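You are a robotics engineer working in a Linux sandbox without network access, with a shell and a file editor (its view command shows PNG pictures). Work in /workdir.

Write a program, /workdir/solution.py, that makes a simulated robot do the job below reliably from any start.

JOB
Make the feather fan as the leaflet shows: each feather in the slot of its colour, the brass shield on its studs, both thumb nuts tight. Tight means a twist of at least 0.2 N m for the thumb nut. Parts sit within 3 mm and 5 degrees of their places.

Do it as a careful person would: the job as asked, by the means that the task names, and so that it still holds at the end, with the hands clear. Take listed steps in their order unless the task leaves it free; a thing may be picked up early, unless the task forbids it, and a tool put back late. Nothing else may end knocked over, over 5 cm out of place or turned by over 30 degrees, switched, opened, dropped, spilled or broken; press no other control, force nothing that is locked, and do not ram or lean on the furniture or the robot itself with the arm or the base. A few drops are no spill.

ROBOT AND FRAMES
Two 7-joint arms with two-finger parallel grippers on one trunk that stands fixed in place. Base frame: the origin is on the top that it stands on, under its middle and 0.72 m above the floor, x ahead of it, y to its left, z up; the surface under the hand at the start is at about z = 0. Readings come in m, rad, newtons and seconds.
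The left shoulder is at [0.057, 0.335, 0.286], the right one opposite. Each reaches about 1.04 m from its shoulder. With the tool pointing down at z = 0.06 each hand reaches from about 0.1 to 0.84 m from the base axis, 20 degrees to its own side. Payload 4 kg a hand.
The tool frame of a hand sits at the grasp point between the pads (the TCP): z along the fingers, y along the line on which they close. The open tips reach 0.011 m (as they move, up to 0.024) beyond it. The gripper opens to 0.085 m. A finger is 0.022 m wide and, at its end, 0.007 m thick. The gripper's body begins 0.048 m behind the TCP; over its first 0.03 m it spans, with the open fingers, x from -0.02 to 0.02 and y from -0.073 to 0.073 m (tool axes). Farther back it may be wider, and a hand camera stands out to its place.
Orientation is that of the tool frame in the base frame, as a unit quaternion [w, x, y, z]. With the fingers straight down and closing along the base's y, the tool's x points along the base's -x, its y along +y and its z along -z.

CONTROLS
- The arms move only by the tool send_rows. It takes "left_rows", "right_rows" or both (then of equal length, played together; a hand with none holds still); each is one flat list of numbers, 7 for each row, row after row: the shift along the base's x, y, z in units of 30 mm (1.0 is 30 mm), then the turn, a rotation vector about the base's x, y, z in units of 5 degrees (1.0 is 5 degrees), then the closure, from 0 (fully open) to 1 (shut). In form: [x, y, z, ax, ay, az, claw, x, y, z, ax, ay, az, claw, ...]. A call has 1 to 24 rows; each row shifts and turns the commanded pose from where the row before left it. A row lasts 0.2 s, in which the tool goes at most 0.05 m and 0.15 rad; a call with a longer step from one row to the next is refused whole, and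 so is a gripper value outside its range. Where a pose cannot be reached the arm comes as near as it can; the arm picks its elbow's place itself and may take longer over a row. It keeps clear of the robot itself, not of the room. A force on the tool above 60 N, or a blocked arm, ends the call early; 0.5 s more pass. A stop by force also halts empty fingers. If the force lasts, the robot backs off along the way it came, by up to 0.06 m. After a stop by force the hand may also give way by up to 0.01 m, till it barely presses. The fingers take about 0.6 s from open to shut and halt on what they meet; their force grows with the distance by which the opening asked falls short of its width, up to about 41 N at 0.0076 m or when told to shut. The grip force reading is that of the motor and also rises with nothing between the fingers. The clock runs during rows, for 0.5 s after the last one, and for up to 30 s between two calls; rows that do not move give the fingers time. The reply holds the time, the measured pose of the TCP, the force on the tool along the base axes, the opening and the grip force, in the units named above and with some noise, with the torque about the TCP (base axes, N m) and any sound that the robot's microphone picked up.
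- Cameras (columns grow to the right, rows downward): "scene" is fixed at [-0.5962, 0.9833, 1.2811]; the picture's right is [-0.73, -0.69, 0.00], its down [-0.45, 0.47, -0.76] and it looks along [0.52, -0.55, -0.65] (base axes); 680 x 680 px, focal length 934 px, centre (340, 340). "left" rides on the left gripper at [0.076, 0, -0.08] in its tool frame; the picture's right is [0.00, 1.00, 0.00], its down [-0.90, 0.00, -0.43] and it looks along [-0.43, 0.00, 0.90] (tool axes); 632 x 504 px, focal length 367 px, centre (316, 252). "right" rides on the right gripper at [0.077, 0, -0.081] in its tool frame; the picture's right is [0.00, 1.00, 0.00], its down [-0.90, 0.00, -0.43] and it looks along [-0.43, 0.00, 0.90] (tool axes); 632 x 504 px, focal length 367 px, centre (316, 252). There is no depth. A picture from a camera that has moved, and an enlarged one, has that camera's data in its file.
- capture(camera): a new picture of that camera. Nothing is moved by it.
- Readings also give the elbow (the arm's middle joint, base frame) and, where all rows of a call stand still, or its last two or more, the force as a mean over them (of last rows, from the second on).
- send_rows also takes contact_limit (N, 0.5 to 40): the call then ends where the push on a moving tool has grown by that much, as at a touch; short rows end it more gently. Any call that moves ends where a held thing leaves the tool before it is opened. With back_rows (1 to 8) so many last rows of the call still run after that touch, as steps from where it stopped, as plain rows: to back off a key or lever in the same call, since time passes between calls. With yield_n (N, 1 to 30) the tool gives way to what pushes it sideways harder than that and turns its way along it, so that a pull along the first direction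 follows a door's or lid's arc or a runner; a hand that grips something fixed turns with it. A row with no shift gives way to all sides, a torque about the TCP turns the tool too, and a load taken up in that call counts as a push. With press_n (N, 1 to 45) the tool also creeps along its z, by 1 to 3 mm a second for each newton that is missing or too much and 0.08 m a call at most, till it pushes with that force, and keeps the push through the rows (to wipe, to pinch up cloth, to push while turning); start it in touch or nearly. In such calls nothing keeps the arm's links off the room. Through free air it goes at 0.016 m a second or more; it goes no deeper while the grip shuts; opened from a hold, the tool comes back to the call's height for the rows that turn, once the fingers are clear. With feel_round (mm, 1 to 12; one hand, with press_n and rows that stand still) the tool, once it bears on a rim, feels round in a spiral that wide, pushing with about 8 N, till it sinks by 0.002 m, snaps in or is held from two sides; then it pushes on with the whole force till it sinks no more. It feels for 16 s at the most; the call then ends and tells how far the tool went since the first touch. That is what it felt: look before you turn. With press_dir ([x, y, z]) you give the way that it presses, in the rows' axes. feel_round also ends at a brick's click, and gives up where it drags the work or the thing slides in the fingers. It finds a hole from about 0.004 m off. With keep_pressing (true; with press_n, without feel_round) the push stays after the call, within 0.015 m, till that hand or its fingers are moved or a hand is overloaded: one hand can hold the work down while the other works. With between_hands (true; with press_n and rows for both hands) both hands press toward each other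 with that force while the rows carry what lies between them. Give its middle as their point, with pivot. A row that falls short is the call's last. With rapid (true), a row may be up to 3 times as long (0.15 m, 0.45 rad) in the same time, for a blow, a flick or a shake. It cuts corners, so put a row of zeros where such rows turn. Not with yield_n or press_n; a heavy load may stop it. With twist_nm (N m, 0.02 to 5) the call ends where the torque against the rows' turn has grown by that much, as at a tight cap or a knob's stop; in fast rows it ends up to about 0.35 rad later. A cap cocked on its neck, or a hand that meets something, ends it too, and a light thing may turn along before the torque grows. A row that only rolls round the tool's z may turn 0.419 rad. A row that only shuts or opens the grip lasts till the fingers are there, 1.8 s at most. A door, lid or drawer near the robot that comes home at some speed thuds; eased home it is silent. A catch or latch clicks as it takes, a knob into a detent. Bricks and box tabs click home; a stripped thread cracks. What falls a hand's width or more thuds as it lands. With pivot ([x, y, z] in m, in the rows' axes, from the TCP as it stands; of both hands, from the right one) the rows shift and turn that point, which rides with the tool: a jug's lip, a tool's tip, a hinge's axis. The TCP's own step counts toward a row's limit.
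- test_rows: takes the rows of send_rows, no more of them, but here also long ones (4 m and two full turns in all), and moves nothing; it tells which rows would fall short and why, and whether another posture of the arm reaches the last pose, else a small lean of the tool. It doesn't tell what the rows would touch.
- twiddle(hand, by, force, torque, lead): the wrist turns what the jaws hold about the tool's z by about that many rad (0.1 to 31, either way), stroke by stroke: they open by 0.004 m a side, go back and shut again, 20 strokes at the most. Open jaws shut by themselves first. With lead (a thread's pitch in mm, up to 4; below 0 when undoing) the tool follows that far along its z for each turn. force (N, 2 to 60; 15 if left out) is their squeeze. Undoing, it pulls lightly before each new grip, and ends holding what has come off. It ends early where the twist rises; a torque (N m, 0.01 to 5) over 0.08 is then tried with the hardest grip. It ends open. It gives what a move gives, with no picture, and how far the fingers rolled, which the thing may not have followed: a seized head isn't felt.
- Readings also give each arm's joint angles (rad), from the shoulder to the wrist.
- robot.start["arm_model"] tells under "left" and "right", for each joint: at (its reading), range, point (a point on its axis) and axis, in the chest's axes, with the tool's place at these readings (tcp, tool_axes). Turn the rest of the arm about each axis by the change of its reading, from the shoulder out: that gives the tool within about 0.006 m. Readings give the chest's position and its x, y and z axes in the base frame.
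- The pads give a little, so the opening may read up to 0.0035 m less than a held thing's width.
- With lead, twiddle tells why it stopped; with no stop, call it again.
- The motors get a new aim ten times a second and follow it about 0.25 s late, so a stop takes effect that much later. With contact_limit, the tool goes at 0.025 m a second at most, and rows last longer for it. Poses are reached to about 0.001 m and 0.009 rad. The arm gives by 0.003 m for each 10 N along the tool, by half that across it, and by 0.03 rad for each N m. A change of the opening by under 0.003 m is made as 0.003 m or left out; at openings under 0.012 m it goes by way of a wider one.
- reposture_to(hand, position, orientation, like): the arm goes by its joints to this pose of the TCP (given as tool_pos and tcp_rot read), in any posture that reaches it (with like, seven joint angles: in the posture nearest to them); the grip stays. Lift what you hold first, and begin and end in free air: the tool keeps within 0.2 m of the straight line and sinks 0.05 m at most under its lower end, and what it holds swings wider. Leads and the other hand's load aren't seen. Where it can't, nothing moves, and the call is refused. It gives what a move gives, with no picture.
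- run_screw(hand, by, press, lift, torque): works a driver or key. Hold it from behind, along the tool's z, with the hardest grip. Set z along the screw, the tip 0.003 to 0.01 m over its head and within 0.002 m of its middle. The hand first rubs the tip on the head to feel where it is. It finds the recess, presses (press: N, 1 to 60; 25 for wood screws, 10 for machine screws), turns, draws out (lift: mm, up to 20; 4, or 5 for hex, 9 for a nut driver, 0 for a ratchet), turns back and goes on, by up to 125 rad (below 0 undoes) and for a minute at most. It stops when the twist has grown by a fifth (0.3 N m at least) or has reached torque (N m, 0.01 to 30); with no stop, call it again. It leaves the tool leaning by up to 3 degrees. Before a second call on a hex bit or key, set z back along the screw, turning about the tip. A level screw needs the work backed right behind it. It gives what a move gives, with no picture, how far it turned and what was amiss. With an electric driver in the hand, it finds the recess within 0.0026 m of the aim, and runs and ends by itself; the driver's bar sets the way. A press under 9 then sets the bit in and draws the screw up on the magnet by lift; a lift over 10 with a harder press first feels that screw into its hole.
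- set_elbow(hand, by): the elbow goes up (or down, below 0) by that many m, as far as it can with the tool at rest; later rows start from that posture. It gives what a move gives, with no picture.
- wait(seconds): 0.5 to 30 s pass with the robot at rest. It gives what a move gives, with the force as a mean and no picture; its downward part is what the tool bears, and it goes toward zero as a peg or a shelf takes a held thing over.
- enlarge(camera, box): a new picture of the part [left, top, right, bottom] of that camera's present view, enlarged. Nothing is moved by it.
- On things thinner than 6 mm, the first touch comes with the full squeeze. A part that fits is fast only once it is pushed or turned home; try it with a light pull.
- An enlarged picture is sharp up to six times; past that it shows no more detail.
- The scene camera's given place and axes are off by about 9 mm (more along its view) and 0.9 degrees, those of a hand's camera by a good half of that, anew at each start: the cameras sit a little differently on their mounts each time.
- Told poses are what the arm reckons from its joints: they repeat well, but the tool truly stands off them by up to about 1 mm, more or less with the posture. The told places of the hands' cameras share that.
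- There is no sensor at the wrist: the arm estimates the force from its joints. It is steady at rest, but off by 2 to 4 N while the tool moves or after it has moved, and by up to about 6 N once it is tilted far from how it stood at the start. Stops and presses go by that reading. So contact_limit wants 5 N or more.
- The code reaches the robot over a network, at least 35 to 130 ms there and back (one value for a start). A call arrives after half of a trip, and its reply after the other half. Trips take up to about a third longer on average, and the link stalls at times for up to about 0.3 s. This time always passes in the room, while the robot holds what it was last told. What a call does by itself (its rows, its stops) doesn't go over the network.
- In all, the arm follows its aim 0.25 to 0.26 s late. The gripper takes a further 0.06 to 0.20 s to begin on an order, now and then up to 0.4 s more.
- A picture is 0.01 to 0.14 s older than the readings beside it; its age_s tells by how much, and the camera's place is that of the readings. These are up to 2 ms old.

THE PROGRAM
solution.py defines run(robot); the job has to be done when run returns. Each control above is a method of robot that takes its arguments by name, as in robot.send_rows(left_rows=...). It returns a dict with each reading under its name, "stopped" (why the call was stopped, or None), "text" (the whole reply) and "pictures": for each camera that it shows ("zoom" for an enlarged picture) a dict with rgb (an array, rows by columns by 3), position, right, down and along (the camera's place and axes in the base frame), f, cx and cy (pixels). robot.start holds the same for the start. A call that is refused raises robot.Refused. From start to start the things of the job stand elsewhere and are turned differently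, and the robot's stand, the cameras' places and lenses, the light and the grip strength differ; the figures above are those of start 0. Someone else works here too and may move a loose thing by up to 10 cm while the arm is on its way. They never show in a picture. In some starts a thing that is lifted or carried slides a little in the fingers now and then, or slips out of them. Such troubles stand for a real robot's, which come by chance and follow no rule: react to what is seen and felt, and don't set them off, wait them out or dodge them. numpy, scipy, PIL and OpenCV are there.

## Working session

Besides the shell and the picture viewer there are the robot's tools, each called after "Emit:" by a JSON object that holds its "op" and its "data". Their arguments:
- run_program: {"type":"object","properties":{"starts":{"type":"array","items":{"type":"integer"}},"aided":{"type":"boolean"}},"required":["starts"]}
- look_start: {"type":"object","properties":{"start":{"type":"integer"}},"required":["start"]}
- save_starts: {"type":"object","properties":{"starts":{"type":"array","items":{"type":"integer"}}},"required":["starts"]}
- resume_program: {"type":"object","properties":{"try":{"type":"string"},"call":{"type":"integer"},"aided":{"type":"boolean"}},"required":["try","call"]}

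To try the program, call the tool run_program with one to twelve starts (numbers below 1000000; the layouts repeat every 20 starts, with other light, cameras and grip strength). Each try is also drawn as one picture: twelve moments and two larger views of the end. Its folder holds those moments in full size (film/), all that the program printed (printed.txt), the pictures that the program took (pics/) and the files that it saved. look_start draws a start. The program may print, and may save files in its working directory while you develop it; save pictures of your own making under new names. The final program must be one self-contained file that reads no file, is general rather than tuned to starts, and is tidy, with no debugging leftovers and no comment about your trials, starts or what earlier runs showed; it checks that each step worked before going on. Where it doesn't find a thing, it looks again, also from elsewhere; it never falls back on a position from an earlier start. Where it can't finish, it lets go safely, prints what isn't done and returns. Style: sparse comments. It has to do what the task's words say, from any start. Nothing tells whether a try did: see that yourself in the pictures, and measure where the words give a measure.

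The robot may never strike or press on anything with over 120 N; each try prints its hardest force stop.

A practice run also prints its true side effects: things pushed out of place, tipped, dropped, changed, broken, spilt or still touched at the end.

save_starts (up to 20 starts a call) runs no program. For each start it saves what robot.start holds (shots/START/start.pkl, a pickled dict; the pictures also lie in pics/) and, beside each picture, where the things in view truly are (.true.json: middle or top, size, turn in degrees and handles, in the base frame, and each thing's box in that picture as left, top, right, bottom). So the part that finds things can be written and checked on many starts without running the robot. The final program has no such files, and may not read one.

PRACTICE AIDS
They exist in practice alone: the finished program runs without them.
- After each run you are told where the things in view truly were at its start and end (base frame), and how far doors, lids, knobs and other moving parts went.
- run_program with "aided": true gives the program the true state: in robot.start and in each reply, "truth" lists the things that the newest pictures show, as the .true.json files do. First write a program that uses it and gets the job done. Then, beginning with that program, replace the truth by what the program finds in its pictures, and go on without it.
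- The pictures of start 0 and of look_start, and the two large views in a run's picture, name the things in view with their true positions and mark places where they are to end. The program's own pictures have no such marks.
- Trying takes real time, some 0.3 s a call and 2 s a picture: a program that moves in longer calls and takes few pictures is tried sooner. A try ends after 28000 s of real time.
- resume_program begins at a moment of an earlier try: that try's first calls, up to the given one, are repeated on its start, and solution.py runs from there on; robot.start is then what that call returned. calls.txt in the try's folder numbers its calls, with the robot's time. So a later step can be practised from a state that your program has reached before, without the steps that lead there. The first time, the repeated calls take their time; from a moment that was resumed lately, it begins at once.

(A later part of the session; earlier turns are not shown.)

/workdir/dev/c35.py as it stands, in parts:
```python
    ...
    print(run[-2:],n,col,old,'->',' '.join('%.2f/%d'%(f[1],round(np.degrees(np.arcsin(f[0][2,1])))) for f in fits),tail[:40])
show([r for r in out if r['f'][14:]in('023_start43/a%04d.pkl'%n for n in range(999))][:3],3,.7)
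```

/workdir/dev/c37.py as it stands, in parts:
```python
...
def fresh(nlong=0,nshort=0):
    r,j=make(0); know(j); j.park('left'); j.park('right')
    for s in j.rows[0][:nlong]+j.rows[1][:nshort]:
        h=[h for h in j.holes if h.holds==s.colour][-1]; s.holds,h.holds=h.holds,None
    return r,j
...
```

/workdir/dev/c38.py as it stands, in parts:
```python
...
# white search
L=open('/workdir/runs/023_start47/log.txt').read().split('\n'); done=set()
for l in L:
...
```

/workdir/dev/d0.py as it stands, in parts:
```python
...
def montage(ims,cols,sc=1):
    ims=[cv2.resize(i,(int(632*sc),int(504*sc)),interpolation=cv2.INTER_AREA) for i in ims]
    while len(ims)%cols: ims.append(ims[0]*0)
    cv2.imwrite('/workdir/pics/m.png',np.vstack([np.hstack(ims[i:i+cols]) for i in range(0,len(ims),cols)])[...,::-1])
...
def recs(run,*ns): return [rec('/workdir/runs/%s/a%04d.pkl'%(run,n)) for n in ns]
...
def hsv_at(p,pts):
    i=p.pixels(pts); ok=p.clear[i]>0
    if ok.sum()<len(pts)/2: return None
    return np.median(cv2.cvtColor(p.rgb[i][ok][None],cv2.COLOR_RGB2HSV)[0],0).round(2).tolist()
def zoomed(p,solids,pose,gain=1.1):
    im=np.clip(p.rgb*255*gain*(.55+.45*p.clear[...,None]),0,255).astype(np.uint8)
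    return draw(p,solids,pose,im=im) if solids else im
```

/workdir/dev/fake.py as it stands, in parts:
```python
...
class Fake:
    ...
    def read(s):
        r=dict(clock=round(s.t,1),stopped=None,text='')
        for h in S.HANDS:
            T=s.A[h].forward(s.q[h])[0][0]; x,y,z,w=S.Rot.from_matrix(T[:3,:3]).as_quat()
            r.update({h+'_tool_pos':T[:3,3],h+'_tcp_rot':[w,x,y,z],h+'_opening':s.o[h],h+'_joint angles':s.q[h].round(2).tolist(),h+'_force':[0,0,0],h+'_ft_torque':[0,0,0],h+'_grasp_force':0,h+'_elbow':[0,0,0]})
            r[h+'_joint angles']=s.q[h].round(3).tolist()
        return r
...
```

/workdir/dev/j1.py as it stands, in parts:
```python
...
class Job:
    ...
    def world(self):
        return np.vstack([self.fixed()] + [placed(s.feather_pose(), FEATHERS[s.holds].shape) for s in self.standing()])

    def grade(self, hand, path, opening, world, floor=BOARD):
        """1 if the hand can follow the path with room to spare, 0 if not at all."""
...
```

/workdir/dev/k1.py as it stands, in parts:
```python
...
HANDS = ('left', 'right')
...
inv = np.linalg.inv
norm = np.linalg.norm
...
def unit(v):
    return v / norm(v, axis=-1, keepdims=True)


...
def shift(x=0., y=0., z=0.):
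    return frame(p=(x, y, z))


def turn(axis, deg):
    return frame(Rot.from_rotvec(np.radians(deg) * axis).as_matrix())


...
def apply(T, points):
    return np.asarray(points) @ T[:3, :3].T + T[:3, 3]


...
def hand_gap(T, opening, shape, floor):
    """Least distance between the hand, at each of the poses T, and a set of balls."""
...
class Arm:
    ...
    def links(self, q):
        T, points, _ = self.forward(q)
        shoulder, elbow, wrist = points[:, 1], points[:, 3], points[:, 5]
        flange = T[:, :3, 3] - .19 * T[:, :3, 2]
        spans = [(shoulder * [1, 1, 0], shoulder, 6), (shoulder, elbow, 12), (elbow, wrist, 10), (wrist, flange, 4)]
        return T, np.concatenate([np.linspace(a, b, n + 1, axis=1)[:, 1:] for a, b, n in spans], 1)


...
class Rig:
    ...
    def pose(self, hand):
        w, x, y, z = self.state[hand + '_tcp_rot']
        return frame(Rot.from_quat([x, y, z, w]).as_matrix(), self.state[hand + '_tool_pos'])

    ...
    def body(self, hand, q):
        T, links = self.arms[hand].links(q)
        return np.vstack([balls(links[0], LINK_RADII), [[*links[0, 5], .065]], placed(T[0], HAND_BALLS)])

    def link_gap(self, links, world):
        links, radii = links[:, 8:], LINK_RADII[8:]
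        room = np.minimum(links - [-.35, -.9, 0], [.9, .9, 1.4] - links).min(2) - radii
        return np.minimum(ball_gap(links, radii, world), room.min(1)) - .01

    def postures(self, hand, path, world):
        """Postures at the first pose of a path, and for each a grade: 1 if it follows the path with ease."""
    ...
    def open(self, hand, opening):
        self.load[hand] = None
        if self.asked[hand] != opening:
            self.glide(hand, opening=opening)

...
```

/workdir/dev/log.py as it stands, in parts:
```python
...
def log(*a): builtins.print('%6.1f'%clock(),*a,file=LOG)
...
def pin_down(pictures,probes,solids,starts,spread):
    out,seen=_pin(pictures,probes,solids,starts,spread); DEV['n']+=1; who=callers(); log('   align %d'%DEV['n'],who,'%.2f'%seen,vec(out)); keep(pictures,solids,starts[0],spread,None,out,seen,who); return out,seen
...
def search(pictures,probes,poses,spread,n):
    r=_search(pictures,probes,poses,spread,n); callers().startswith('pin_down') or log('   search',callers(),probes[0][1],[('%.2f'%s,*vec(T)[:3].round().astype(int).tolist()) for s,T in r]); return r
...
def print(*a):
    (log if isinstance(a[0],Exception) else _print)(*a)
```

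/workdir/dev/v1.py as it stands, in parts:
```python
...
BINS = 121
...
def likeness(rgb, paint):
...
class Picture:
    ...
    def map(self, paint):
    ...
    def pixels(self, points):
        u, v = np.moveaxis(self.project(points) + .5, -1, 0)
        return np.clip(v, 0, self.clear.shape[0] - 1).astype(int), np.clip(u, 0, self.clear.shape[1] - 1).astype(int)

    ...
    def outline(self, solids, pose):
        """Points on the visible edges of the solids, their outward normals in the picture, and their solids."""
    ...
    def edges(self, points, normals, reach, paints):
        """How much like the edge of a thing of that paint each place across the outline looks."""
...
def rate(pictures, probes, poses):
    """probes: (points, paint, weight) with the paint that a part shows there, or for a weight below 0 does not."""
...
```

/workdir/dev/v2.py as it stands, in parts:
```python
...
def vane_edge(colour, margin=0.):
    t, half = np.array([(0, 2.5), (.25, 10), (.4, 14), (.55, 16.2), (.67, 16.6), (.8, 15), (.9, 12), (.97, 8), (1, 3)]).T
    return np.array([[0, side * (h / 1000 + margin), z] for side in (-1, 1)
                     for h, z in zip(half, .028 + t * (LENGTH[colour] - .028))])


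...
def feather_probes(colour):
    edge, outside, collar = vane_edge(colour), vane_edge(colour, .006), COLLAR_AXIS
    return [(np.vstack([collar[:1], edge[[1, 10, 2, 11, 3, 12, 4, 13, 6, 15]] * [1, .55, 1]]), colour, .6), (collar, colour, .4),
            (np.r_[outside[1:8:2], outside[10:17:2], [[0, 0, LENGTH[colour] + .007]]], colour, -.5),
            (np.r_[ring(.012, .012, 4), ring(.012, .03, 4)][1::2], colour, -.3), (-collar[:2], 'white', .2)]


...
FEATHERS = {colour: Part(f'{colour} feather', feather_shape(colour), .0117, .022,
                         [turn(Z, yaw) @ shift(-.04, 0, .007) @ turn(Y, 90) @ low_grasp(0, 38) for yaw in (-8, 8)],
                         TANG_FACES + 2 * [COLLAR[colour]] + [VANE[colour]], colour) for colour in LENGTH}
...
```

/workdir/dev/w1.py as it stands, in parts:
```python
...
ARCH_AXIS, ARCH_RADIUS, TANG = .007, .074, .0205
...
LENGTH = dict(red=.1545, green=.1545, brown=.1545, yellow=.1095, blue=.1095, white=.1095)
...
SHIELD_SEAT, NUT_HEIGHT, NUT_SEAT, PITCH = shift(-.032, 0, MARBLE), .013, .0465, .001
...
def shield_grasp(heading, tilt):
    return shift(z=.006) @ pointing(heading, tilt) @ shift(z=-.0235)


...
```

View /workdir/pics/m.png

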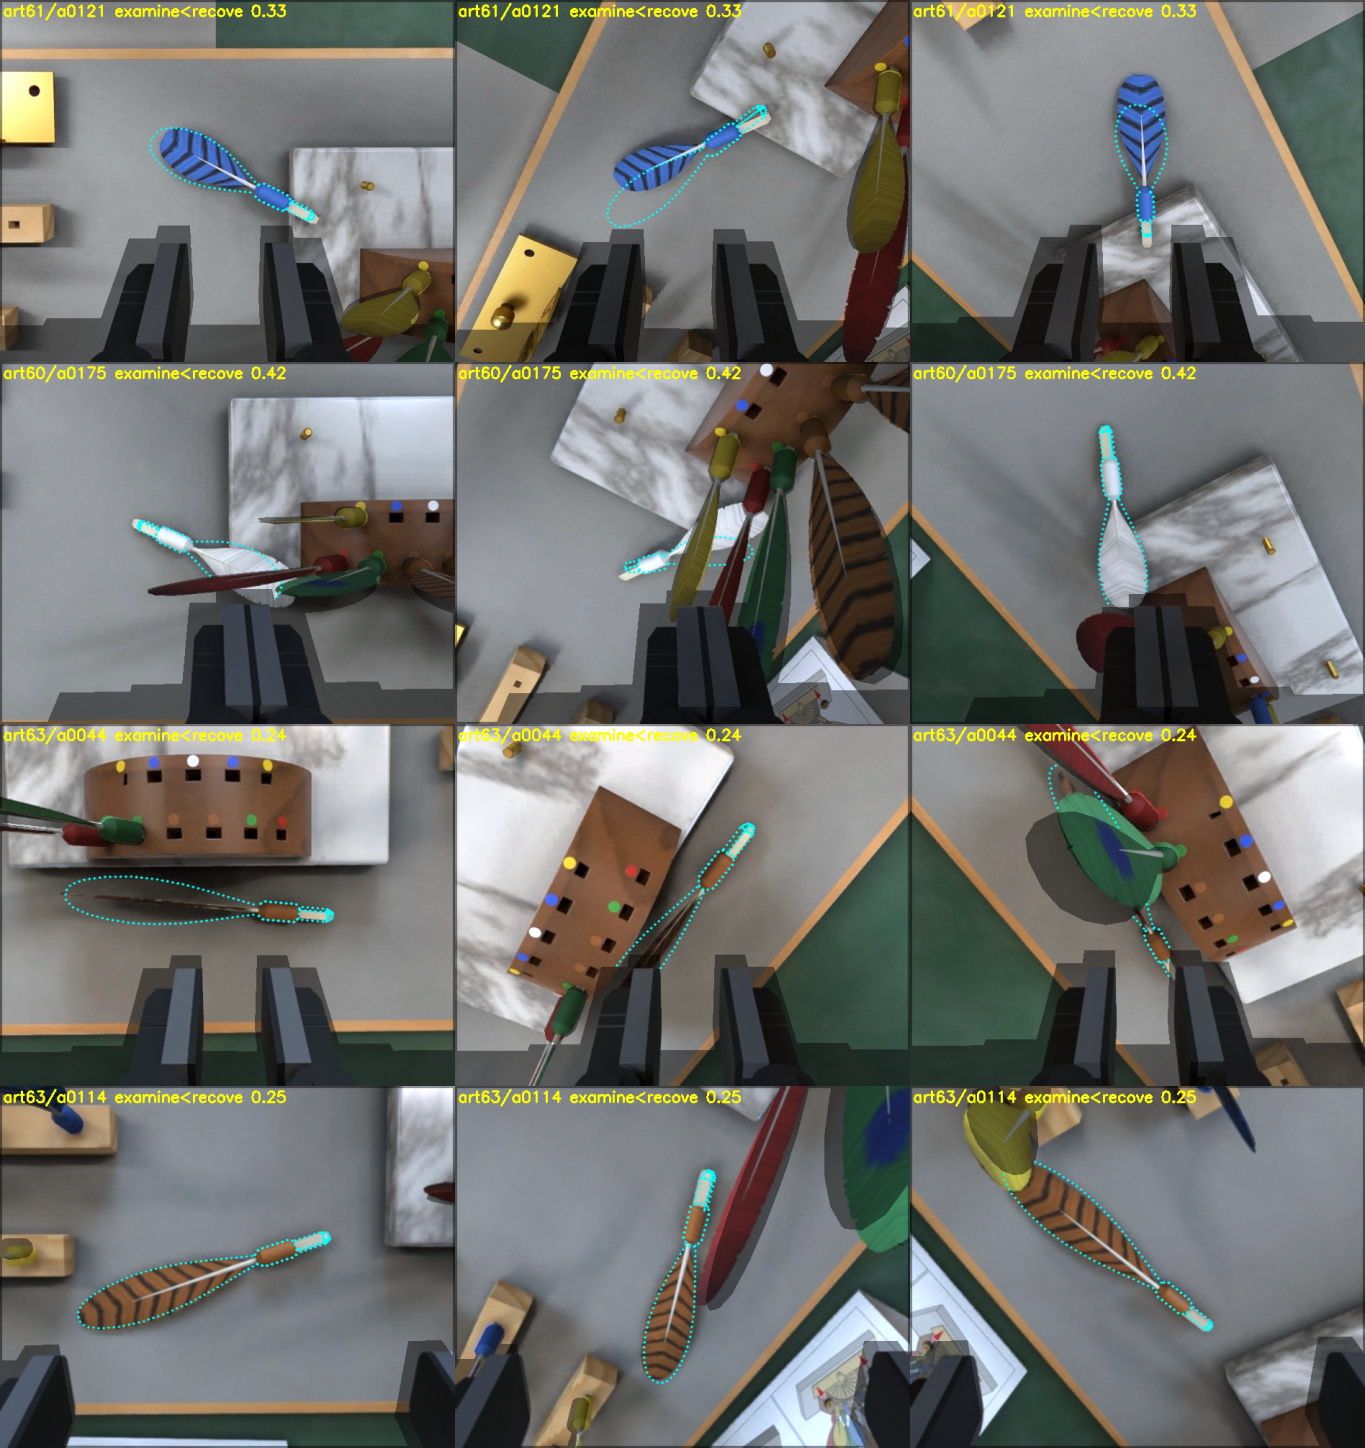

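```bash
cd /workdir/dev; cat > c45.py <<'E'
exec(open('d0.py').read())
import re
part=int(sys.argv[1]); jobs=[]
for f in sorted(glob.glob('/workdir/runs/02[34]_start*/log.txt')):
    ns=[int(m[1]) for m in (re.search(r'align (\d+) examine',l) for l in open(f)) if m]
    jobs+=[(f.split('/')[3],n) for n in ns]
def err(r,c,T):
    mid=apply(T,[0,0,(LENGTH[c]-TANG)/2]); ts=[t for t in r['truth'] if t['name']==c+' feather']
    if not ts: return 999,0
    t=min(ts,key=lambda t:norm(t['centre']-mid)); return 1000*norm(t['centre']-mid),t['tilt']
seen_keys=set(); out=[]
for run,n in jobs[part::2]:
    r=recs(run,n)[0]
    if len(r['ps'])<2 or r['spread'][0]!=3: continue
    c=r['solids'][-1].paint; pose=r['pose']
    key=(run,c,tuple((apply(pose,.05*Z)*100).round()),int(pose[2,2]*5))
    if key in seen_keys: continue
    seen_keys.add(key); ps=r['ps']; pr=feather_probes(c); t=time.time()
    level_axis=unit(np.cross(Z,pose[:3,2])); pv=shift(*apply(pose,.015*Z))
    starts=np.array([shift(z=h)@pv@turn(level_axis,p)@inv(pv)@pose@turn(Z,roll) for h in (-.012,0,.012) for p in range(-36,37,9) for roll in (0,60,120)])
    best=search(ps,pr,starts,(4,4,4,4,4,10),1)[0][1]
    T,s=pin_down(ps,pr,FEATHERS[c].look,[best@turn(Z,roll) for roll in range(0,180,30)],(3,3,3,3,3,6))
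    e0,tilt=err(r,c,r['out']); e1,_=err(r,c,T)
    print(run[2:],n,c,'old %.2f r%.2f e%.0f | new %.2f r%.2f e%.0f'%(r['seen'],rate(ps,pr,[r['out']])[0],e0,s,rate(ps,pr,[T])[0],e1),'tilt',tilt,'roll %.1f'%abs(T[2,1]),'%.0fs'%(time.time()-t),flush=True)
E
(python c45.py 0 > /tmp/o0 & python c45.py 1 > /tmp/o1; wait); sort /tmp/o0 /tmp/o1 | awk '{print}' | cut -c1-110
```

```text
3_start43 117 red old 0.56 r1.18 e1 | new 0.56 r1.18 e1 tilt 93 roll 0.0 2s
3_start43 137 brown old 0.35 r0.93 e2 | new 0.34 r0.93 e2 tilt 92 roll 0.0 2s
3_start43 175 yellow old 0.12 r0.28 e113 | new 0.12 r0.22 e98 tilt 0 roll 0.8 1s
3_start43 177 yellow old 0.13 r0.22 e118 | new 0.12 r0.25 e107 tilt 0 roll 0.4 2s
3_start43 179 yellow old 0.11 r0.26 e101 | new 0.12 r0.21 e103 tilt 0 roll 0.1 1s
3_start43 187 yellow old 0.31 r0.70 e4 | new 0.44 r0.60 e1 tilt 80 roll 1.0 1s
3_start43 212 yellow old 0.44 r0.70 e1 | new 0.44 r0.69 e1 tilt 72 roll 0.9 2s
3_start43 237 blue old 0.51 r1.20 e2 | new 0.51 r1.20 e2 tilt 93 roll 0.0 1s
3_start43 30 green old 0.38 r1.02 e1 | new 0.35 r1.01 e1 tilt 92 roll 0.0 2s
3_start43 64 red old 0.31 r0.74 e6 | new 0.45 r0.74 e1 tilt 82 roll 1.0 1s
3_start44 24 red old 0.54 r1.18 e2 | new 0.54 r1.18 e2 tilt 81 roll 0.2 1s
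3_start44 33 red old 0.57 r1.17 e1 | new 0.56 r1.17 e1 tilt 81 roll 0.2 1s
3_start46 131 green old 0.47 r1.11 e1 | new 0.45 r1.11 e1 tilt 93 roll 0.0 2s
3_start46 166 green old 0.19 r0.57 e15 | new 0.42 r0.69 e1 tilt 82 roll 1.0 1s
3_start46 175 green old 0.13 r0.19 e59 | new 0.15 r0.13 e56 tilt 82 roll 0.7 1s
3_start46 182 green old 0.29 r0.73 e5 | new 0.43 r0.74 e1 tilt 82 roll 1.0 1s
3_start46 191 green old 0.10 r0.03 e70 | new 0.10 r0.19 e74 tilt 82 roll 0.1 1s
3_start46 29 green old 0.29 r0.79 e5 | new 0.41 r0.78 e2 tilt 82 roll 1.0 1s
3_start46 31 green old 0.28 r0.74 e4 | new 0.41 r0.72 e1 tilt 82 roll 1.0 1s
3_start46 33 green old 0.20 r0.67 e14 | new 0.41 r0.73 e1 tilt 82 roll 1.0 1s
3_start46 52 green old 0.12 r0.29 e47 | new 0.33 r0.63 e3 tilt 82 roll 1.0 1s
3_start46 54 green old 0.10 r0.08 e66 | new 0.11 r0.15 e71 tilt 82 roll 0.5 1s
3_start46 56 green old 0.13 r0.10 e45 | new 0.12 r0.16 e55 tilt 82 roll 0.2 1s
3_start47 144 green old 0.47 r1.01 e1 | new 0.44 r1.00 e1 tilt 93 roll 0.0 2s
3_start47 152 green old 0.46 r1.03 e1 | new 0.43 r1.03 e1 tilt 92 roll 0.0 1s
3_start47 176 red old 0.48 r1.06 e1 | new 0.48 r1.06 e1 tilt 99 roll 0.1 2s
3_start47 258 white old 0.46 r1.06 e1 | new 0.47 r1.06 e1 tilt 93 roll 0.0 1s
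3_start47 278 white old 0.46 r1.13 e2 | new 0.46 r1.13 e2 tilt 110 roll 0.0 1s
3_start47 293 white old 0.25 r0.81 e291 | new 0.26 r0.80 e290 tilt 97 roll 0.9 1s
3_start47 295 white old 0.19 r0.84 e213 | new 0.23 r0.15 e213 tilt 97 roll 1.0 1s
3_start47 297 white old 0.19 r0.82 e206 | new 0.23 r0.85 e208 tilt 97 roll 0.3 1s
3_start47 305 white old 0.29 r0.71 e389 | new 0.29 r0.71 e389 tilt 97 roll 0.4 1s
3_start47 307 white old 0.25 r0.67 e387 | new 0.27 r0.54 e388 tilt 97 roll 0.2 1s
3_start47 317 white old 0.20 r0.68 e361 | new 0.23 r0.60 e356 tilt 97 roll 0.3 1s
3_start47 319 white old 0.18 r0.55 e394 | new 0.19 r0.61 e395 tilt 97 roll 0.2 1s
3_start47 321 white old 0.21 r0.83 e284 | new 0.23 r0.84 e285 tilt 97 roll 0.8 1s
3_start47 330 white old 0.22 r0.72 e210 | new 0.23 r0.68 e210 tilt 97 roll 0.1 1s
3_start47 332 white old 0.23 r0.80 e374 | new 0.24 r0.78 e383 tilt 97 roll 0.6 1s
3_start47 334 white old 0.18 r0.59 e395 | new 0.18 r0.58 e394 tilt 97 roll 0.4 1s
3_start47 344 white old 0.28 r0.64 e391 | new 0.27 r0.61 e394 tilt 97 roll 0.1 1s
3_start47 346 white old 0.15 r0.57 e361 | new 0.23 r0.76 e365 tilt 97 roll 0.3 1s
3_start47 354 white old 0.19 r0.62 e367 | new 0.23 r0.67 e364 tilt 97 roll 0.3 1s
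3_start47 369 white old 0.18 r0.62 e395 | new 0.20 r0.50 e396 tilt 97 roll 0.6 1s
3_start47 379 white old 0.28 r0.74 e389 | new 0.29 r0.70 e388 tilt 97 roll 0.5 1s
3_start47 391 white old 0.19 r0.51 e355 | new 0.21 r0.64 e356 tilt 97 roll 0.1 1s
3_start47 395 white old 0.21 r0.75 e287 | new 0.25 r0.80 e291 tilt 97 roll 0.9 1s
3_start47 408 white old 0.22 r0.77 e290 | new 0.26 r0.70 e287 tilt 97 roll 0.9 1s
3_start47 44 brown old 0.39 r0.94 e1 | new 0.37 r0.94 e1 tilt 92 roll 0.0 2s
3_start47 445 white old 0.18 r0.78 e229 | new 0.24 r0.48 e224 tilt 97 roll 0.9 1s
3_start47 453 white old 0.27 r0.69 e390 | new 0.29 r0.71 e389 tilt 97 roll 0.5 1s
3_start47 455 white old 0.25 r0.65 e372 | new 0.26 r0.67 e386 tilt 97 roll 0.3 1s
3_start47 467 white old 0.19 r0.64 e354 | new 0.20 r0.66 e356 tilt 97 roll 0.1 1s
3_start47 53 brown old 0.34 r0.86 e1 | new 0.31 r0.86 e1 tilt 92 roll 0.0 2s
3_start47 76 green old 0.30 r0.73 e6 | new 0.43 r0.76 e1 tilt 82 roll 1.0 2s
3_start47 78 green old 0.31 r0.72 e6 | new 0.40 r0.75 e1 tilt 82 roll 1.0 2s
3_start48 87 blue old 0.38 r1.13 e3 | new 0.39 r1.13 e2 tilt 83 roll 0.8 2s
3_start49 139 white old 0.28 r0.82 e151 | new 0.27 r0.74 e149 tilt 80 roll 0.0 1s
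3_start49 141 white old 0.28 r0.63 e5 | new 0.30 r0.32 e10 tilt 80 roll 0.9 1s
3_start49 143 white old 0.25 r0.55 e149 | new 0.29 r0.41 e147 tilt 80 roll 0.9 1s
3_start49 151 white old 0.37 r0.71 e5 | new 0.38 r0.72 e4 tilt 80 roll 0.5 1s
3_start49 159 white old 0.22 r0.41 e377 | new 0.22 r0.39 e345 tilt 80 roll 0.1 1s
3_start49 161 white old 0.17 r0.45 e388 | new 0.22 r0.48 e378 tilt 80 roll 0.0 1s
3_start49 163 white old 0.16 r0.54 e378 | new 0.24 r0.47 e369 tilt 80 roll 0.2 1s
3_start49 171 white old 0.37 r0.71 e4 | new 0.52 r0.69 e1 tilt 80 roll 1.0 1s
3_start49 180 white old 0.49 r1.20 e3 | new 0.50 r1.20 e3 tilt 93 roll 0.0 1s
3_start49 189 white old 0.48 r1.20 e0 | new 0.48 r1.20 e0 tilt 93 roll 0.0 1s
3_start49 210 blue old 0.43 r1.13 e1 | new 0.43 r1.13 e1 tilt 109 roll 0.0 1s
3_start49 234 white old 0.43 r1.16 e0 | new 0.43 r1.15 e1 tilt 106 roll 0.5 1s
3_start49 58 red old 0.50 r1.18 e3 | new 0.50 r1.18 e3 tilt 102 roll 0.0 2s
3_start49 87 yellow old 0.42 r1.17 e1 | new 0.43 r1.17 e1 tilt 108 roll 0.0 2s
3_start50 101 green old 0.13 r0.19 e51 | new 0.21 r0.42 e22 tilt 82 roll 0.5 1s
3_start50 103 green old 0.11 r0.17 e54 | new 0.12 r0.13 e55 tilt 82 roll 0.3 1s
3_start50 105 green old 0.13 r0.09 e50 | new 0.12 r0.22 e52 tilt 82 roll 0.4 1s
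3_start50 132 green old 0.46 r0.99 e1 | new 0.42 r0.99 e1 tilt 92 roll 0.0 1s
3_start50 141 green old 0.44 r0.95 e1 | new 0.39 r0.95 e1 tilt 92 roll 0.0 1s
3_start50 276 green old 0.45 r1.00 e2 | new 0.40 r1.00 e2 tilt 92 roll 0.0 1s
3_start50 294 green old 0.44 r0.97 e2 | new 0.40 r0.97 e2 tilt 92 roll 0.0 1s
3_start50 52 green old 0.48 r0.99 e1 | new 0.44 r0.99 e1 tilt 92 roll 0.0 2s
3_start50 70 green old 0.26 r0.69 e4 | new 0.37 r0.70 e2 tilt 82 roll 1.0 1s
3_start50 87 green old 0.23 r0.58 e16 | new 0.37 r0.69 e2 tilt 82 roll 1.0 2s
3_start50 89 green old 0.22 r0.68 e7 | new 0.36 r0.75 e2 tilt 82 roll 1.0 2s
3_start50 95 green old 0.29 r0.67 e5 | new 0.36 r0.66 e2 tilt 82 roll 1.0 1s
4_start55 108 green old 0.06 r0.02 e111 | new 0.08 r0.09 e158 tilt 40 roll 0.5 2s
4_start55 109 green old 0.17 r0.40 e55 | new 0.20 r0.27 e31 tilt 40 roll 0.9 2s
4_start55 110 green old 0.15 r0.36 e52 | new 0.40 r0.84 e1 tilt 40 roll 0.6 1s
4_start55 124 green old 0.12 r0.26 e68 | new 0.21 r0.41 e34 tilt 40 roll 0.5 1s
4_start55 125 green old 0.12 r0.05 e63 | new 0.14 r0.29 e61 tilt 40 roll 0.1 1s
4_start55 126 green old 0.13 r0.15 e61 | new 0.15 r0.24 e57 tilt 40 roll 0.3 1s
4_start55 47 green old 0.11 r0.19 e83 | new 0.09 r0.20 e105 tilt 40 roll 0.6 1s
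4_start55 48 green old 0.10 r0.14 e225 | new 0.10 r0.22 e232 tilt 40 roll 0.9 2s
4_start55 49 green old 0.14 r0.14 e53 | new 0.15 r0.18 e54 tilt 40 roll 0.7 1s
4_start55 65 green old 0.09 r0.08 e68 | new 0.09 r0.24 e54 tilt 40 roll 0.4 1s
4_start55 90 green old 0.10 r0.09 e217 | new 0.09 r0.09 e193 tilt 40 roll 0.5 2s
4_start55 95 green old 0.12 r0.29 e107 | new 0.13 r0.22 e132 tilt 40 roll 0.5 1s
4_start58 111 red old 0.55 r1.20 e1 | new 0.55 r1.20 e1 tilt 92 roll 0.0 2s
4_start58 131 red old 0.59 r1.20 e0 | new 0.59 r1.20 e0 tilt 92 roll 0.0 2s
4_start60 117 blue old 0.46 r1.19 e1 | new 0.45 r1.19 e1 tilt 93 roll 0.0 1s
4_start60 158 blue old 0.46 r1.18 e2 | new 0.45 r1.18 e2 tilt 93 roll 0.0 2s
4_start60 175 white old 0.42 r0.91 e13 | new 0.51 r1.13 e2 tilt 75 roll 0.1 1s
4_start60 198 white old 0.46 r1.17 e2 | new 0.47 r1.17 e2 tilt 74 roll 0.1 1s
4_start60 225 white old 0.52 r1.20 e1 | new 0.52 r1.20 e1 tilt 93 roll 0.0 1s
4_start60 39 green old 0.43 r1.11 e2 | new 0.39 r1.10 e2 tilt 92 roll 0.0 2s
4_start61 121 blue old 0.33 r0.87 e21 | new 0.49 r1.18 e2 tilt 102 roll 0.0 2s
4_start61 155 blue old 0.49 r1.19 e1 | new 0.48 r1.19 e1 tilt 102 roll 0.0 1s
4_start61 193 blue old 0.21 r0.47 e55 | new 0.26 r0.45 e55 tilt 102 roll 0.0 1s
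4_start61 194 blue old 0.21 r0.50 e56 | new 0.24 r0.55 e40 tilt 102 roll 0.2 1s
4_start61 195 blue old 0.13 r0.37 e85 | new 0.21 r0.41 e53 tilt 102 roll 0.2 1s
4_start61 204 blue old 0.49 r1.18 e1 | new 0.49 r1.18 e2 tilt 102 roll 0.0 1s
4_start61 215 blue old 0.32 r0.86 e21 | new 0.48 r1.18 e2 tilt 102 roll 0.0 1s
4_start61 226 blue old 0.50 r1.18 e2 | new 0.50 r1.18 e2 tilt 102 roll 0.0 1s
4_start61 258 blue old 0.21 r0.36 e37 | new 0.49 r1.19 e2 tilt 102 roll 0.0 2s
4_start61 259 blue old 0.31 r0.98 e16 | new 0.47 r1.19 e2 tilt 102 roll 0.0 1s
4_start61 85 blue old 0.48 r1.18 e2 | new 0.48 r1.18 e2 tilt 102 roll 0.0 2s
4_start61 98 blue old 0.48 r1.19 e2 | new 0.48 r1.19 e2 tilt 102 roll 0.0 1s
4_start62 108 brown old 0.22 r0.35 e102 | new 0.20 r0.59 e102 tilt 80 roll 0.3 2s
4_start62 135 brown old 0.34 r0.93 e1 | new 0.32 r0.93 e0 tilt 92 roll 0.0 2s
4_start62 185 yellow old 0.42 r1.15 e2 | new 0.42 r1.15 e1 tilt 109 roll 0.0 1s
4_start62 199 yellow old 0.43 r1.17 e1 | new 0.43 r1.17 e2 tilt 93 roll 0.0 2s
4_start62 204 yellow old 0.44 r1.17 e1 | new 0.44 r1.17 e1 tilt 93 roll 0.0 1s
4_start62 220 yellow old 0.44 r1.19 e2 | new 0.44 r1.19 e1 tilt 93 roll 0.1 1s
4_start62 227 yellow old 0.44 r1.18 e1 | new 0.44 r1.18 e1 tilt 93 roll 0.0 2s
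4_start62 249 yellow old 0.50 r0.61 e1 | new 0.49 r0.61 e1 tilt 80 roll 1.0 1s
4_start62 53 brown old 0.45 r0.82 e1 | new 0.41 r0.82 e1 tilt 80 roll 0.8 2s
4_start62 61 brown old 0.22 r0.42 e43 | new 0.21 r0.57 e23 tilt 80 roll 0.2 2s
4_start62 75 brown old 0.21 r0.52 e104 | new 0.16 r0.62 e99 tilt 80 roll 0.2 2s
4_start62 87 brown old 0.44 r0.82 e1 | new 0.41 r0.82 e1 tilt 80 roll 0.8 2s
4_start63 102 brown old 0.29 r0.45 e4 | new 0.34 r0.53 e3 tilt 82 roll 1.0 1s
4_start63 114 brown old 0.25 r0.79 e2 | new 0.25 r0.79 e2 tilt 92 roll 0.4 2s
4_start63 115 brown old 0.22 r0.77 e16 | new 0.23 r0.68 e2 tilt 92 roll 0.4 2s
4_start63 131 brown old 0.16 r0.37 e196 | new 0.17 r0.35 e181 tilt 0 roll 0.8 2s
4_start63 145 brown old 0.25 r0.80 e2 | new 0.24 r0.80 e4 tilt 92 roll 0.5 2s
4_start63 157 brown old 0.23 r0.75 e6 | new 0.24 r0.69 e2 tilt 92 roll 0.2 2s
4_start63 158 brown old 0.23 r0.69 e12 | new 0.23 r0.71 e9 tilt 92 roll 0.3 2s
4_start63 165 brown old 0.14 r0.14 e214 | new 0.14 r0.20 e199 tilt 0 roll 1.0 2s
4_start63 166 brown old 0.16 r0.58 e197 | new 0.15 r0.58 e184 tilt 0 roll 0.7 1s
4_start63 191 brown old 0.24 r0.84 e4 | new 0.24 r0.76 e6 tilt 92 roll 0.3 2s
4_start63 198 brown old 0.15 r0.38 e202 | new 0.17 r0.62 e185 tilt 0 roll 0.6 1s
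4_start63 199 brown old 0.17 r0.61 e174 | new 0.18 r0.61 e182 tilt 0 roll 0.6 1s
4_start63 213 brown old 0.23 r0.75 e9 | new 0.23 r0.74 e10 tilt 92 roll 0.2 2s
4_start63 221 brown old 0.19 r0.61 e37 | new 0.20 r0.59 e28 tilt 92 roll 0.5 2s
4_start63 228 brown old 0.17 r0.51 e195 | new 0.18 r0.57 e182 tilt 0 roll 0.7 1s
4_start63 229 brown old 0.17 r0.43 e176 | new 0.18 r0.58 e189 tilt 0 roll 0.6 2s
4_start63 262 brown old 0.16 r0.39 e175 | new 0.17 r0.54 e180 tilt 0 roll 0.7 1s
4_start63 44 brown old 0.24 r0.59 e5 | new 0.24 r0.63 e10 tilt 82 roll 0.3 1s
4_start63 45 brown old 0.16 r0.53 e49 | new 0.16 r0.39 e71 tilt 82 roll 0.3 1s
4_start63 46 brown old 0.18 r0.56 e67 | new 0.19 r0.58 e67 tilt 82 roll 0.6 1s
4_start63 57 brown old 0.12 r0.14 e85 | new 0.13 r0.12 e74 tilt 82 roll 0.2 1s
4_start63 58 brown old 0.13 r0.21 e49 | new 0.14 r0.16 e46 tilt 82 roll 0.4 1s
4_start63 59 brown old 0.16 r0.04 e59 | new 0.19 r0.20 e58 tilt 82 roll 0.5 1s
4_start63 77 brown old 0.16 r0.33 e58 | new 0.14 r0.31 e70 tilt 82 roll 0.8 2s
4_start63 78 brown old 0.11 r0.28 e52 | new 0.13 r0.40 e54 tilt 82 roll 0.1 1s
4_start63 88 brown old 0.12 r0.13 e77 | new 0.13 r0.20 e66 tilt 82 roll 0.2 1s
```

```bash
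cd /workdir/dev; cat > c46.py <<'E'
exec(open('d0.py').read())
ims=[]
for run,n in (('024_start63',114),('024_start62',135),('023_start47',53),('023_start43',137)):
    r=recs(run,n)[0]; T=r['out']
    pts=apply(T,np.vstack([vane_edge('brown')*[1,k,1] for k in (.3,.5,.7,.85)]))
    for p in r['ps']:
        i=p.pixels(pts); hsv=cv2.cvtColor(p.rgb[i][None],cv2.COLOR_RGB2HSV)[0]
        print(run,np.percentile(hsv,[20,50,80],axis=0).T.round(2).tolist(),'collar',hsv_at(p,apply(T,np.linspace((0,0,.006),(0,0,.024),9))),'like %.2f'%likeness(p.rgb[i],'brown').mean(), 'board',hsv_at(p,apply(T,vane_edge('brown',.015))))
        P,N,o=p.outline(r['solids'],T); e=p.edges(P,N,np.full(len(P),9.),np.array([s.paint for s in r['solids']])[o])[:,BINS//2]
        print('     ',{k:(int((m:=(o==len(r['solids'])-1 if k=='vane' else o<len(r['solids'])-3 if k=='tang' else (o>=len(r['solids'])-3)&(o<len(r['solids'])-1))).sum()),round(float(e[m].mean()),2)) for k in ('vane','collar','tang')})
    p=r['ps'][0]; ims+=[zoomed(p,None,None,1.3),np.uint8(255*np.dstack([p.map('brown')]*3))]
montage(ims,4,.62)
E
python c46.py
```

```text
024_start63 [[22.5, 25.23, 27.15], [0.38, 0.5, 0.56], [0.23, 0.32, 0.38]] collar [26.790000915527344, 0.5699999928474426, 0.44999998807907104] like 0.44 board [213.3300018310547, 0.09000000357627869, 0.4300000071525574]
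      {'vane': (78, 0.19), 'collar': (40, 0.26), 'tang': (46, 0.42)}
024_start63 [[22.86, 25.53, 27.61], [0.28, 0.49, 0.56], [0.25, 0.34, 0.39]] collar [25.09000015258789, 0.5899999737739563, 0.41999998688697815] like 0.41 board [213.3300018310547, 0.10000000149011612, 0.41999998688697815]
      {'vane': (61, 0.14), 'collar': (42, 0.16), 'tang': (57, 0.45)}
024_start63 [[24.62, 26.78, 59.11], [0.38, 0.54, 0.59], [0.26, 0.35, 0.54]] collar [23.719999313354492, 0.4699999988079071, 0.49000000953674316] like 0.27 board [213.3300018310547, 0.09000000357627869, 0.41999998688697815]
      {'vane': (71, 0.14), 'collar': (36, 0.27), 'tang': (22, 0.36)}
024_start62 [[22.97, 25.2, 26.9], [0.41, 0.54, 0.6], [0.23, 0.38, 0.42]] collar [25.559999465942383, 0.6100000143051147, 0.4000000059604645] like 0.55 board [200.0, 0.029999999329447746, 0.4300000071525574]
      {'vane': (78, 0.23), 'collar': (32, 0.43), 'tang': (9, 0.43)}
024_start62 [[22.5, 24.91, 26.44], [0.4, 0.54, 0.58], [0.27, 0.38, 0.45]] collar None like 0.52 board [200.0, 0.029999999329447746, 0.46000000834465027]
      {'vane': (77, 0.27), 'collar': (16, 0.16), 'tang': (33, 0.53)}
024_start62 [[22.78, 25.2, 26.76], [0.39, 0.53, 0.58], [0.26, 0.37, 0.44]] collar [26.440000534057617, 0.6499999761581421, 0.4099999964237213] like 0.51 board [200.0, 0.029999999329447746, 0.46000000834465027]
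      {'vane': (78, 0.23), 'collar': (36, 0.45), 'tang': (18, 0.67)}
023_start47 [[20.15, 24.62, 26.47], [0.3, 0.48, 0.53], [0.21, 0.37, 0.41]] collar [27.270000457763672, 0.6000000238418579, 0.4099999964237213] like 0.36 board [207.27000427246094, 0.10000000149011612, 0.41999998688697815]
      {'vane': (78, 0.18), 'collar': (40, 0.37), 'tang': (23, 0.61)}
023_start47 [[21.37, 24.54, 26.47], [0.31, 0.48, 0.53], [0.24, 0.37, 0.43]] collar [29.43000030517578, 0.6100000143051147, 0.4000000059604645] like 0.35 board [212.30999755859375, 0.10000000149011612, 0.46000000834465027]
      {'vane': (77, 0.22), 'collar': (36, 0.36), 'tang': (17, 0.53)}
023_start47 [[23.72, 25.56, 27.27], [0.35, 0.51, 0.57], [0.22, 0.37, 0.43]] collar [27.270000457763672, 0.6000000238418579, 0.4000000059604645] like 0.46 board [212.30999755859375, 0.10000000149011612, 0.4399999976158142]
      {'vane': (78, 0.22), 'collar': (36, 0.34), 'tang': (43, 0.63)}
023_start43 [[22.5, 24.56, 25.82], [0.4, 0.53, 0.58], [0.29, 0.42, 0.49]] collar [26.049999237060547, 0.5799999833106995, 0.5799999833106995] like 0.51 board [222.75, 0.029999999329447746, 0.6399999856948853]
      {'vane': (78, 0.26), 'collar': (40, 0.36), 'tang': (24, 0.54)}
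023_start43 [[22.5, 25.15, 26.47], [0.49, 0.57, 0.61], [0.29, 0.44, 0.49]] collar [26.469999313354492, 0.5400000214576721, 0.5600000023841858] like 0.66 board [24.709999084472656, 0.019999999552965164, 0.550000011920929]
      {'vane': (55, 0.29), 'collar': (44, 0.31), 'tang': (47, 0.45)}
023_start43 [[22.64, 24.3, 25.21], [0.39, 0.53, 0.59], [0.28, 0.39, 0.46]] collar [26.049999237060547, 0.6200000047683716, 0.550000011920929] like 0.49 board [228.0, 0.03999999910593033, 0.6299999952316284]
      {'vane': (78, 0.26), 'collar': (34, 0.39), 'tang': (21, 0.53)}
```

```bash
cd /workdir/dev; cat > c47.py <<'E'
exec(open('/workdir/dev/dry.py').read().split("if __name__")[0])
exec(open('/workdir/dev/c37.py').read().split("which=")[0].split("\n",1)[1])
r,j=fresh(6,5); pose=shift(.209,-.2905,.0175); world=j.world(); seat=j.foot@SHIELD_SEAT
placing = lambda grasp: [shift(z=z) @ seat @ grasp for z in (.06, .02, 0)]
inward = .06 * (j.foot[:2, 3] - pose[:2, 3]) / max(norm(j.foot[:2, 3] - pose[:2, 3]), .2)
descent = lambda T: [shift(*inward, .09) @ T, shift(z=.03) @ T, T, shift(*inward, .045) @ T]
col=j.rig.body('right',j.parked['right'])
for hand in HANDS:
  for tilt in (0,8,16,28):
    o=[]
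    for h in range(-180,180,15):
        G=shield_grasp(h,tilt); a=j.grade(hand,descent(pose@G),.0297,world)
        if a>0:
            b=j.grade(hand,placing(G),.0297,world)
            q,g=j.rig.postures(hand,[pose@G],np.vstack([world,col])); links=j.rig.arms[hand].links(q)[1]
            o.append('%d:%.1f/%.1f(h%.0f l%.0f)'%(h,a,b,1000*hand_gap(pose@G,.0297,col[:6],-1)[0],1000*j.rig.link_gap(links,col).max()))
    print(hand,tilt,*o)
E
python c47.py; cat > c48.py <<'E'
import re,glob,numpy as np
rows=[]
for f in sorted(glob.glob('/workdir/runs/024_start*/log.txt')):
    tgt=None; z=None
    for l in open(f):
        m=re.search(r'## (\w+) (.*) -> (-?\d+|\[)',l)
        if m: tgt=m[3]
        if '# pick_up' in l or '# shelve' in l: tgt='['
        m=re.search(r'sight_seated<deliver ([\d.]+) \[(.*)\]',l)
        if m: z=float(m[2].split()[2]); s=float(m[1])
        m=re.search(r'DONE true-est \[(.*)\]',l)
        if m and tgt!='[': rows.append((z,float(m[1].split()[2]),s,int(tgt),f[24:26]))
a=np.array([r[:3] for r in rows]); print(len(a),a.mean(0),a.std(0),a[:,2].min()); print(sorted(rows)[-14:]); print(sorted(rows,key=lambda r:r[1])[-10:])
E
python c48.py
```

```text
left 0 -180:1.0/0.0(h30 l39) -165:1.0/0.0(h30 l39) -150:1.0/0.0(h30 l39) -30:1.0/0.0(h18 l39) -15:0.5/0.0(h0 l39) 0:1.0/0.0(h3 l39) 15:1.0/0.0(h9 l39) 30:1.0/0.0(h4 l39) 150:1.0/0.0(h30 l39) 165:1.0/0.0(h30 l39)
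left 8 -180:0.9/0.0(h30 l40) -165:0.9/0.0(h30 l40) -60:0.1/0.0(h30 l34) -45:0.7/0.5(h30 l25) -30:0.9/1.0(h14 l15) 60:0.1/0.0(h11 l6) 165:0.9/0.0(h30 l40)
left 16 -60:0.3/0.0(h30 l38) -45:0.6/0.3(h30 l19)
left 28 -75:0.1/0.0(h30 l40) -60:0.1/0.0(h30 l40) -45:0.1/0.0(h27 l29)
right 0
right 8
right 16
right 28
65 [-1.11692308 -1.38923077  0.52107692] [0.88449364 0.89685314 0.11569354] 0.31
[(-0.4, -0.7, 0.66, 16, '9/'), (-0.3, -0.9, 0.6, -16, '8/'), (-0.2, -1.1, 0.62, -16, '9/'), (-0.2, 0.9, 0.66, 40, '8/'), (-0.1, -1.0, 0.69, 16, '8/'), (0.0, -1.5, 0.65, 0, '9/'), (0.1, -1.5, 0.73, 0, '8/'), (0.2, -1.5, 0.66, -32, '1/'), (0.2, -0.7, 0.59, -16, '7/'), (0.3, -0.8, 0.67, -16, '2/'), (0.4, -2.2, 0.67, -32, '9/'), (0.4, -0.9, 0.68, 16, '0/'), (1.0, -1.5, 0.73, 0, '7/'), (1.8, 3.2, 0.59, 40, '0/')]
[(0.2, -0.7, 0.59, -16, '7/'), (-0.4, -0.7, 0.66, 16, '9/'), (-1.1, -0.7, 0.51, -40, '2/'), (-1.6, -0.5, 0.55, -40, '1/'), (-1.6, -0.3, 0.58, -40, '7/'), (-1.5, -0.3, 0.59, 40, '9/'), (-1.5, 0.0, 0.55, -40, '5/'), (-1.5, 0.6, 0.54, -40, '3/'), (-0.2, 0.9, 0.66, 40, '8/'), (1.8, 3.2, 0.59, 40, '0/')]
```

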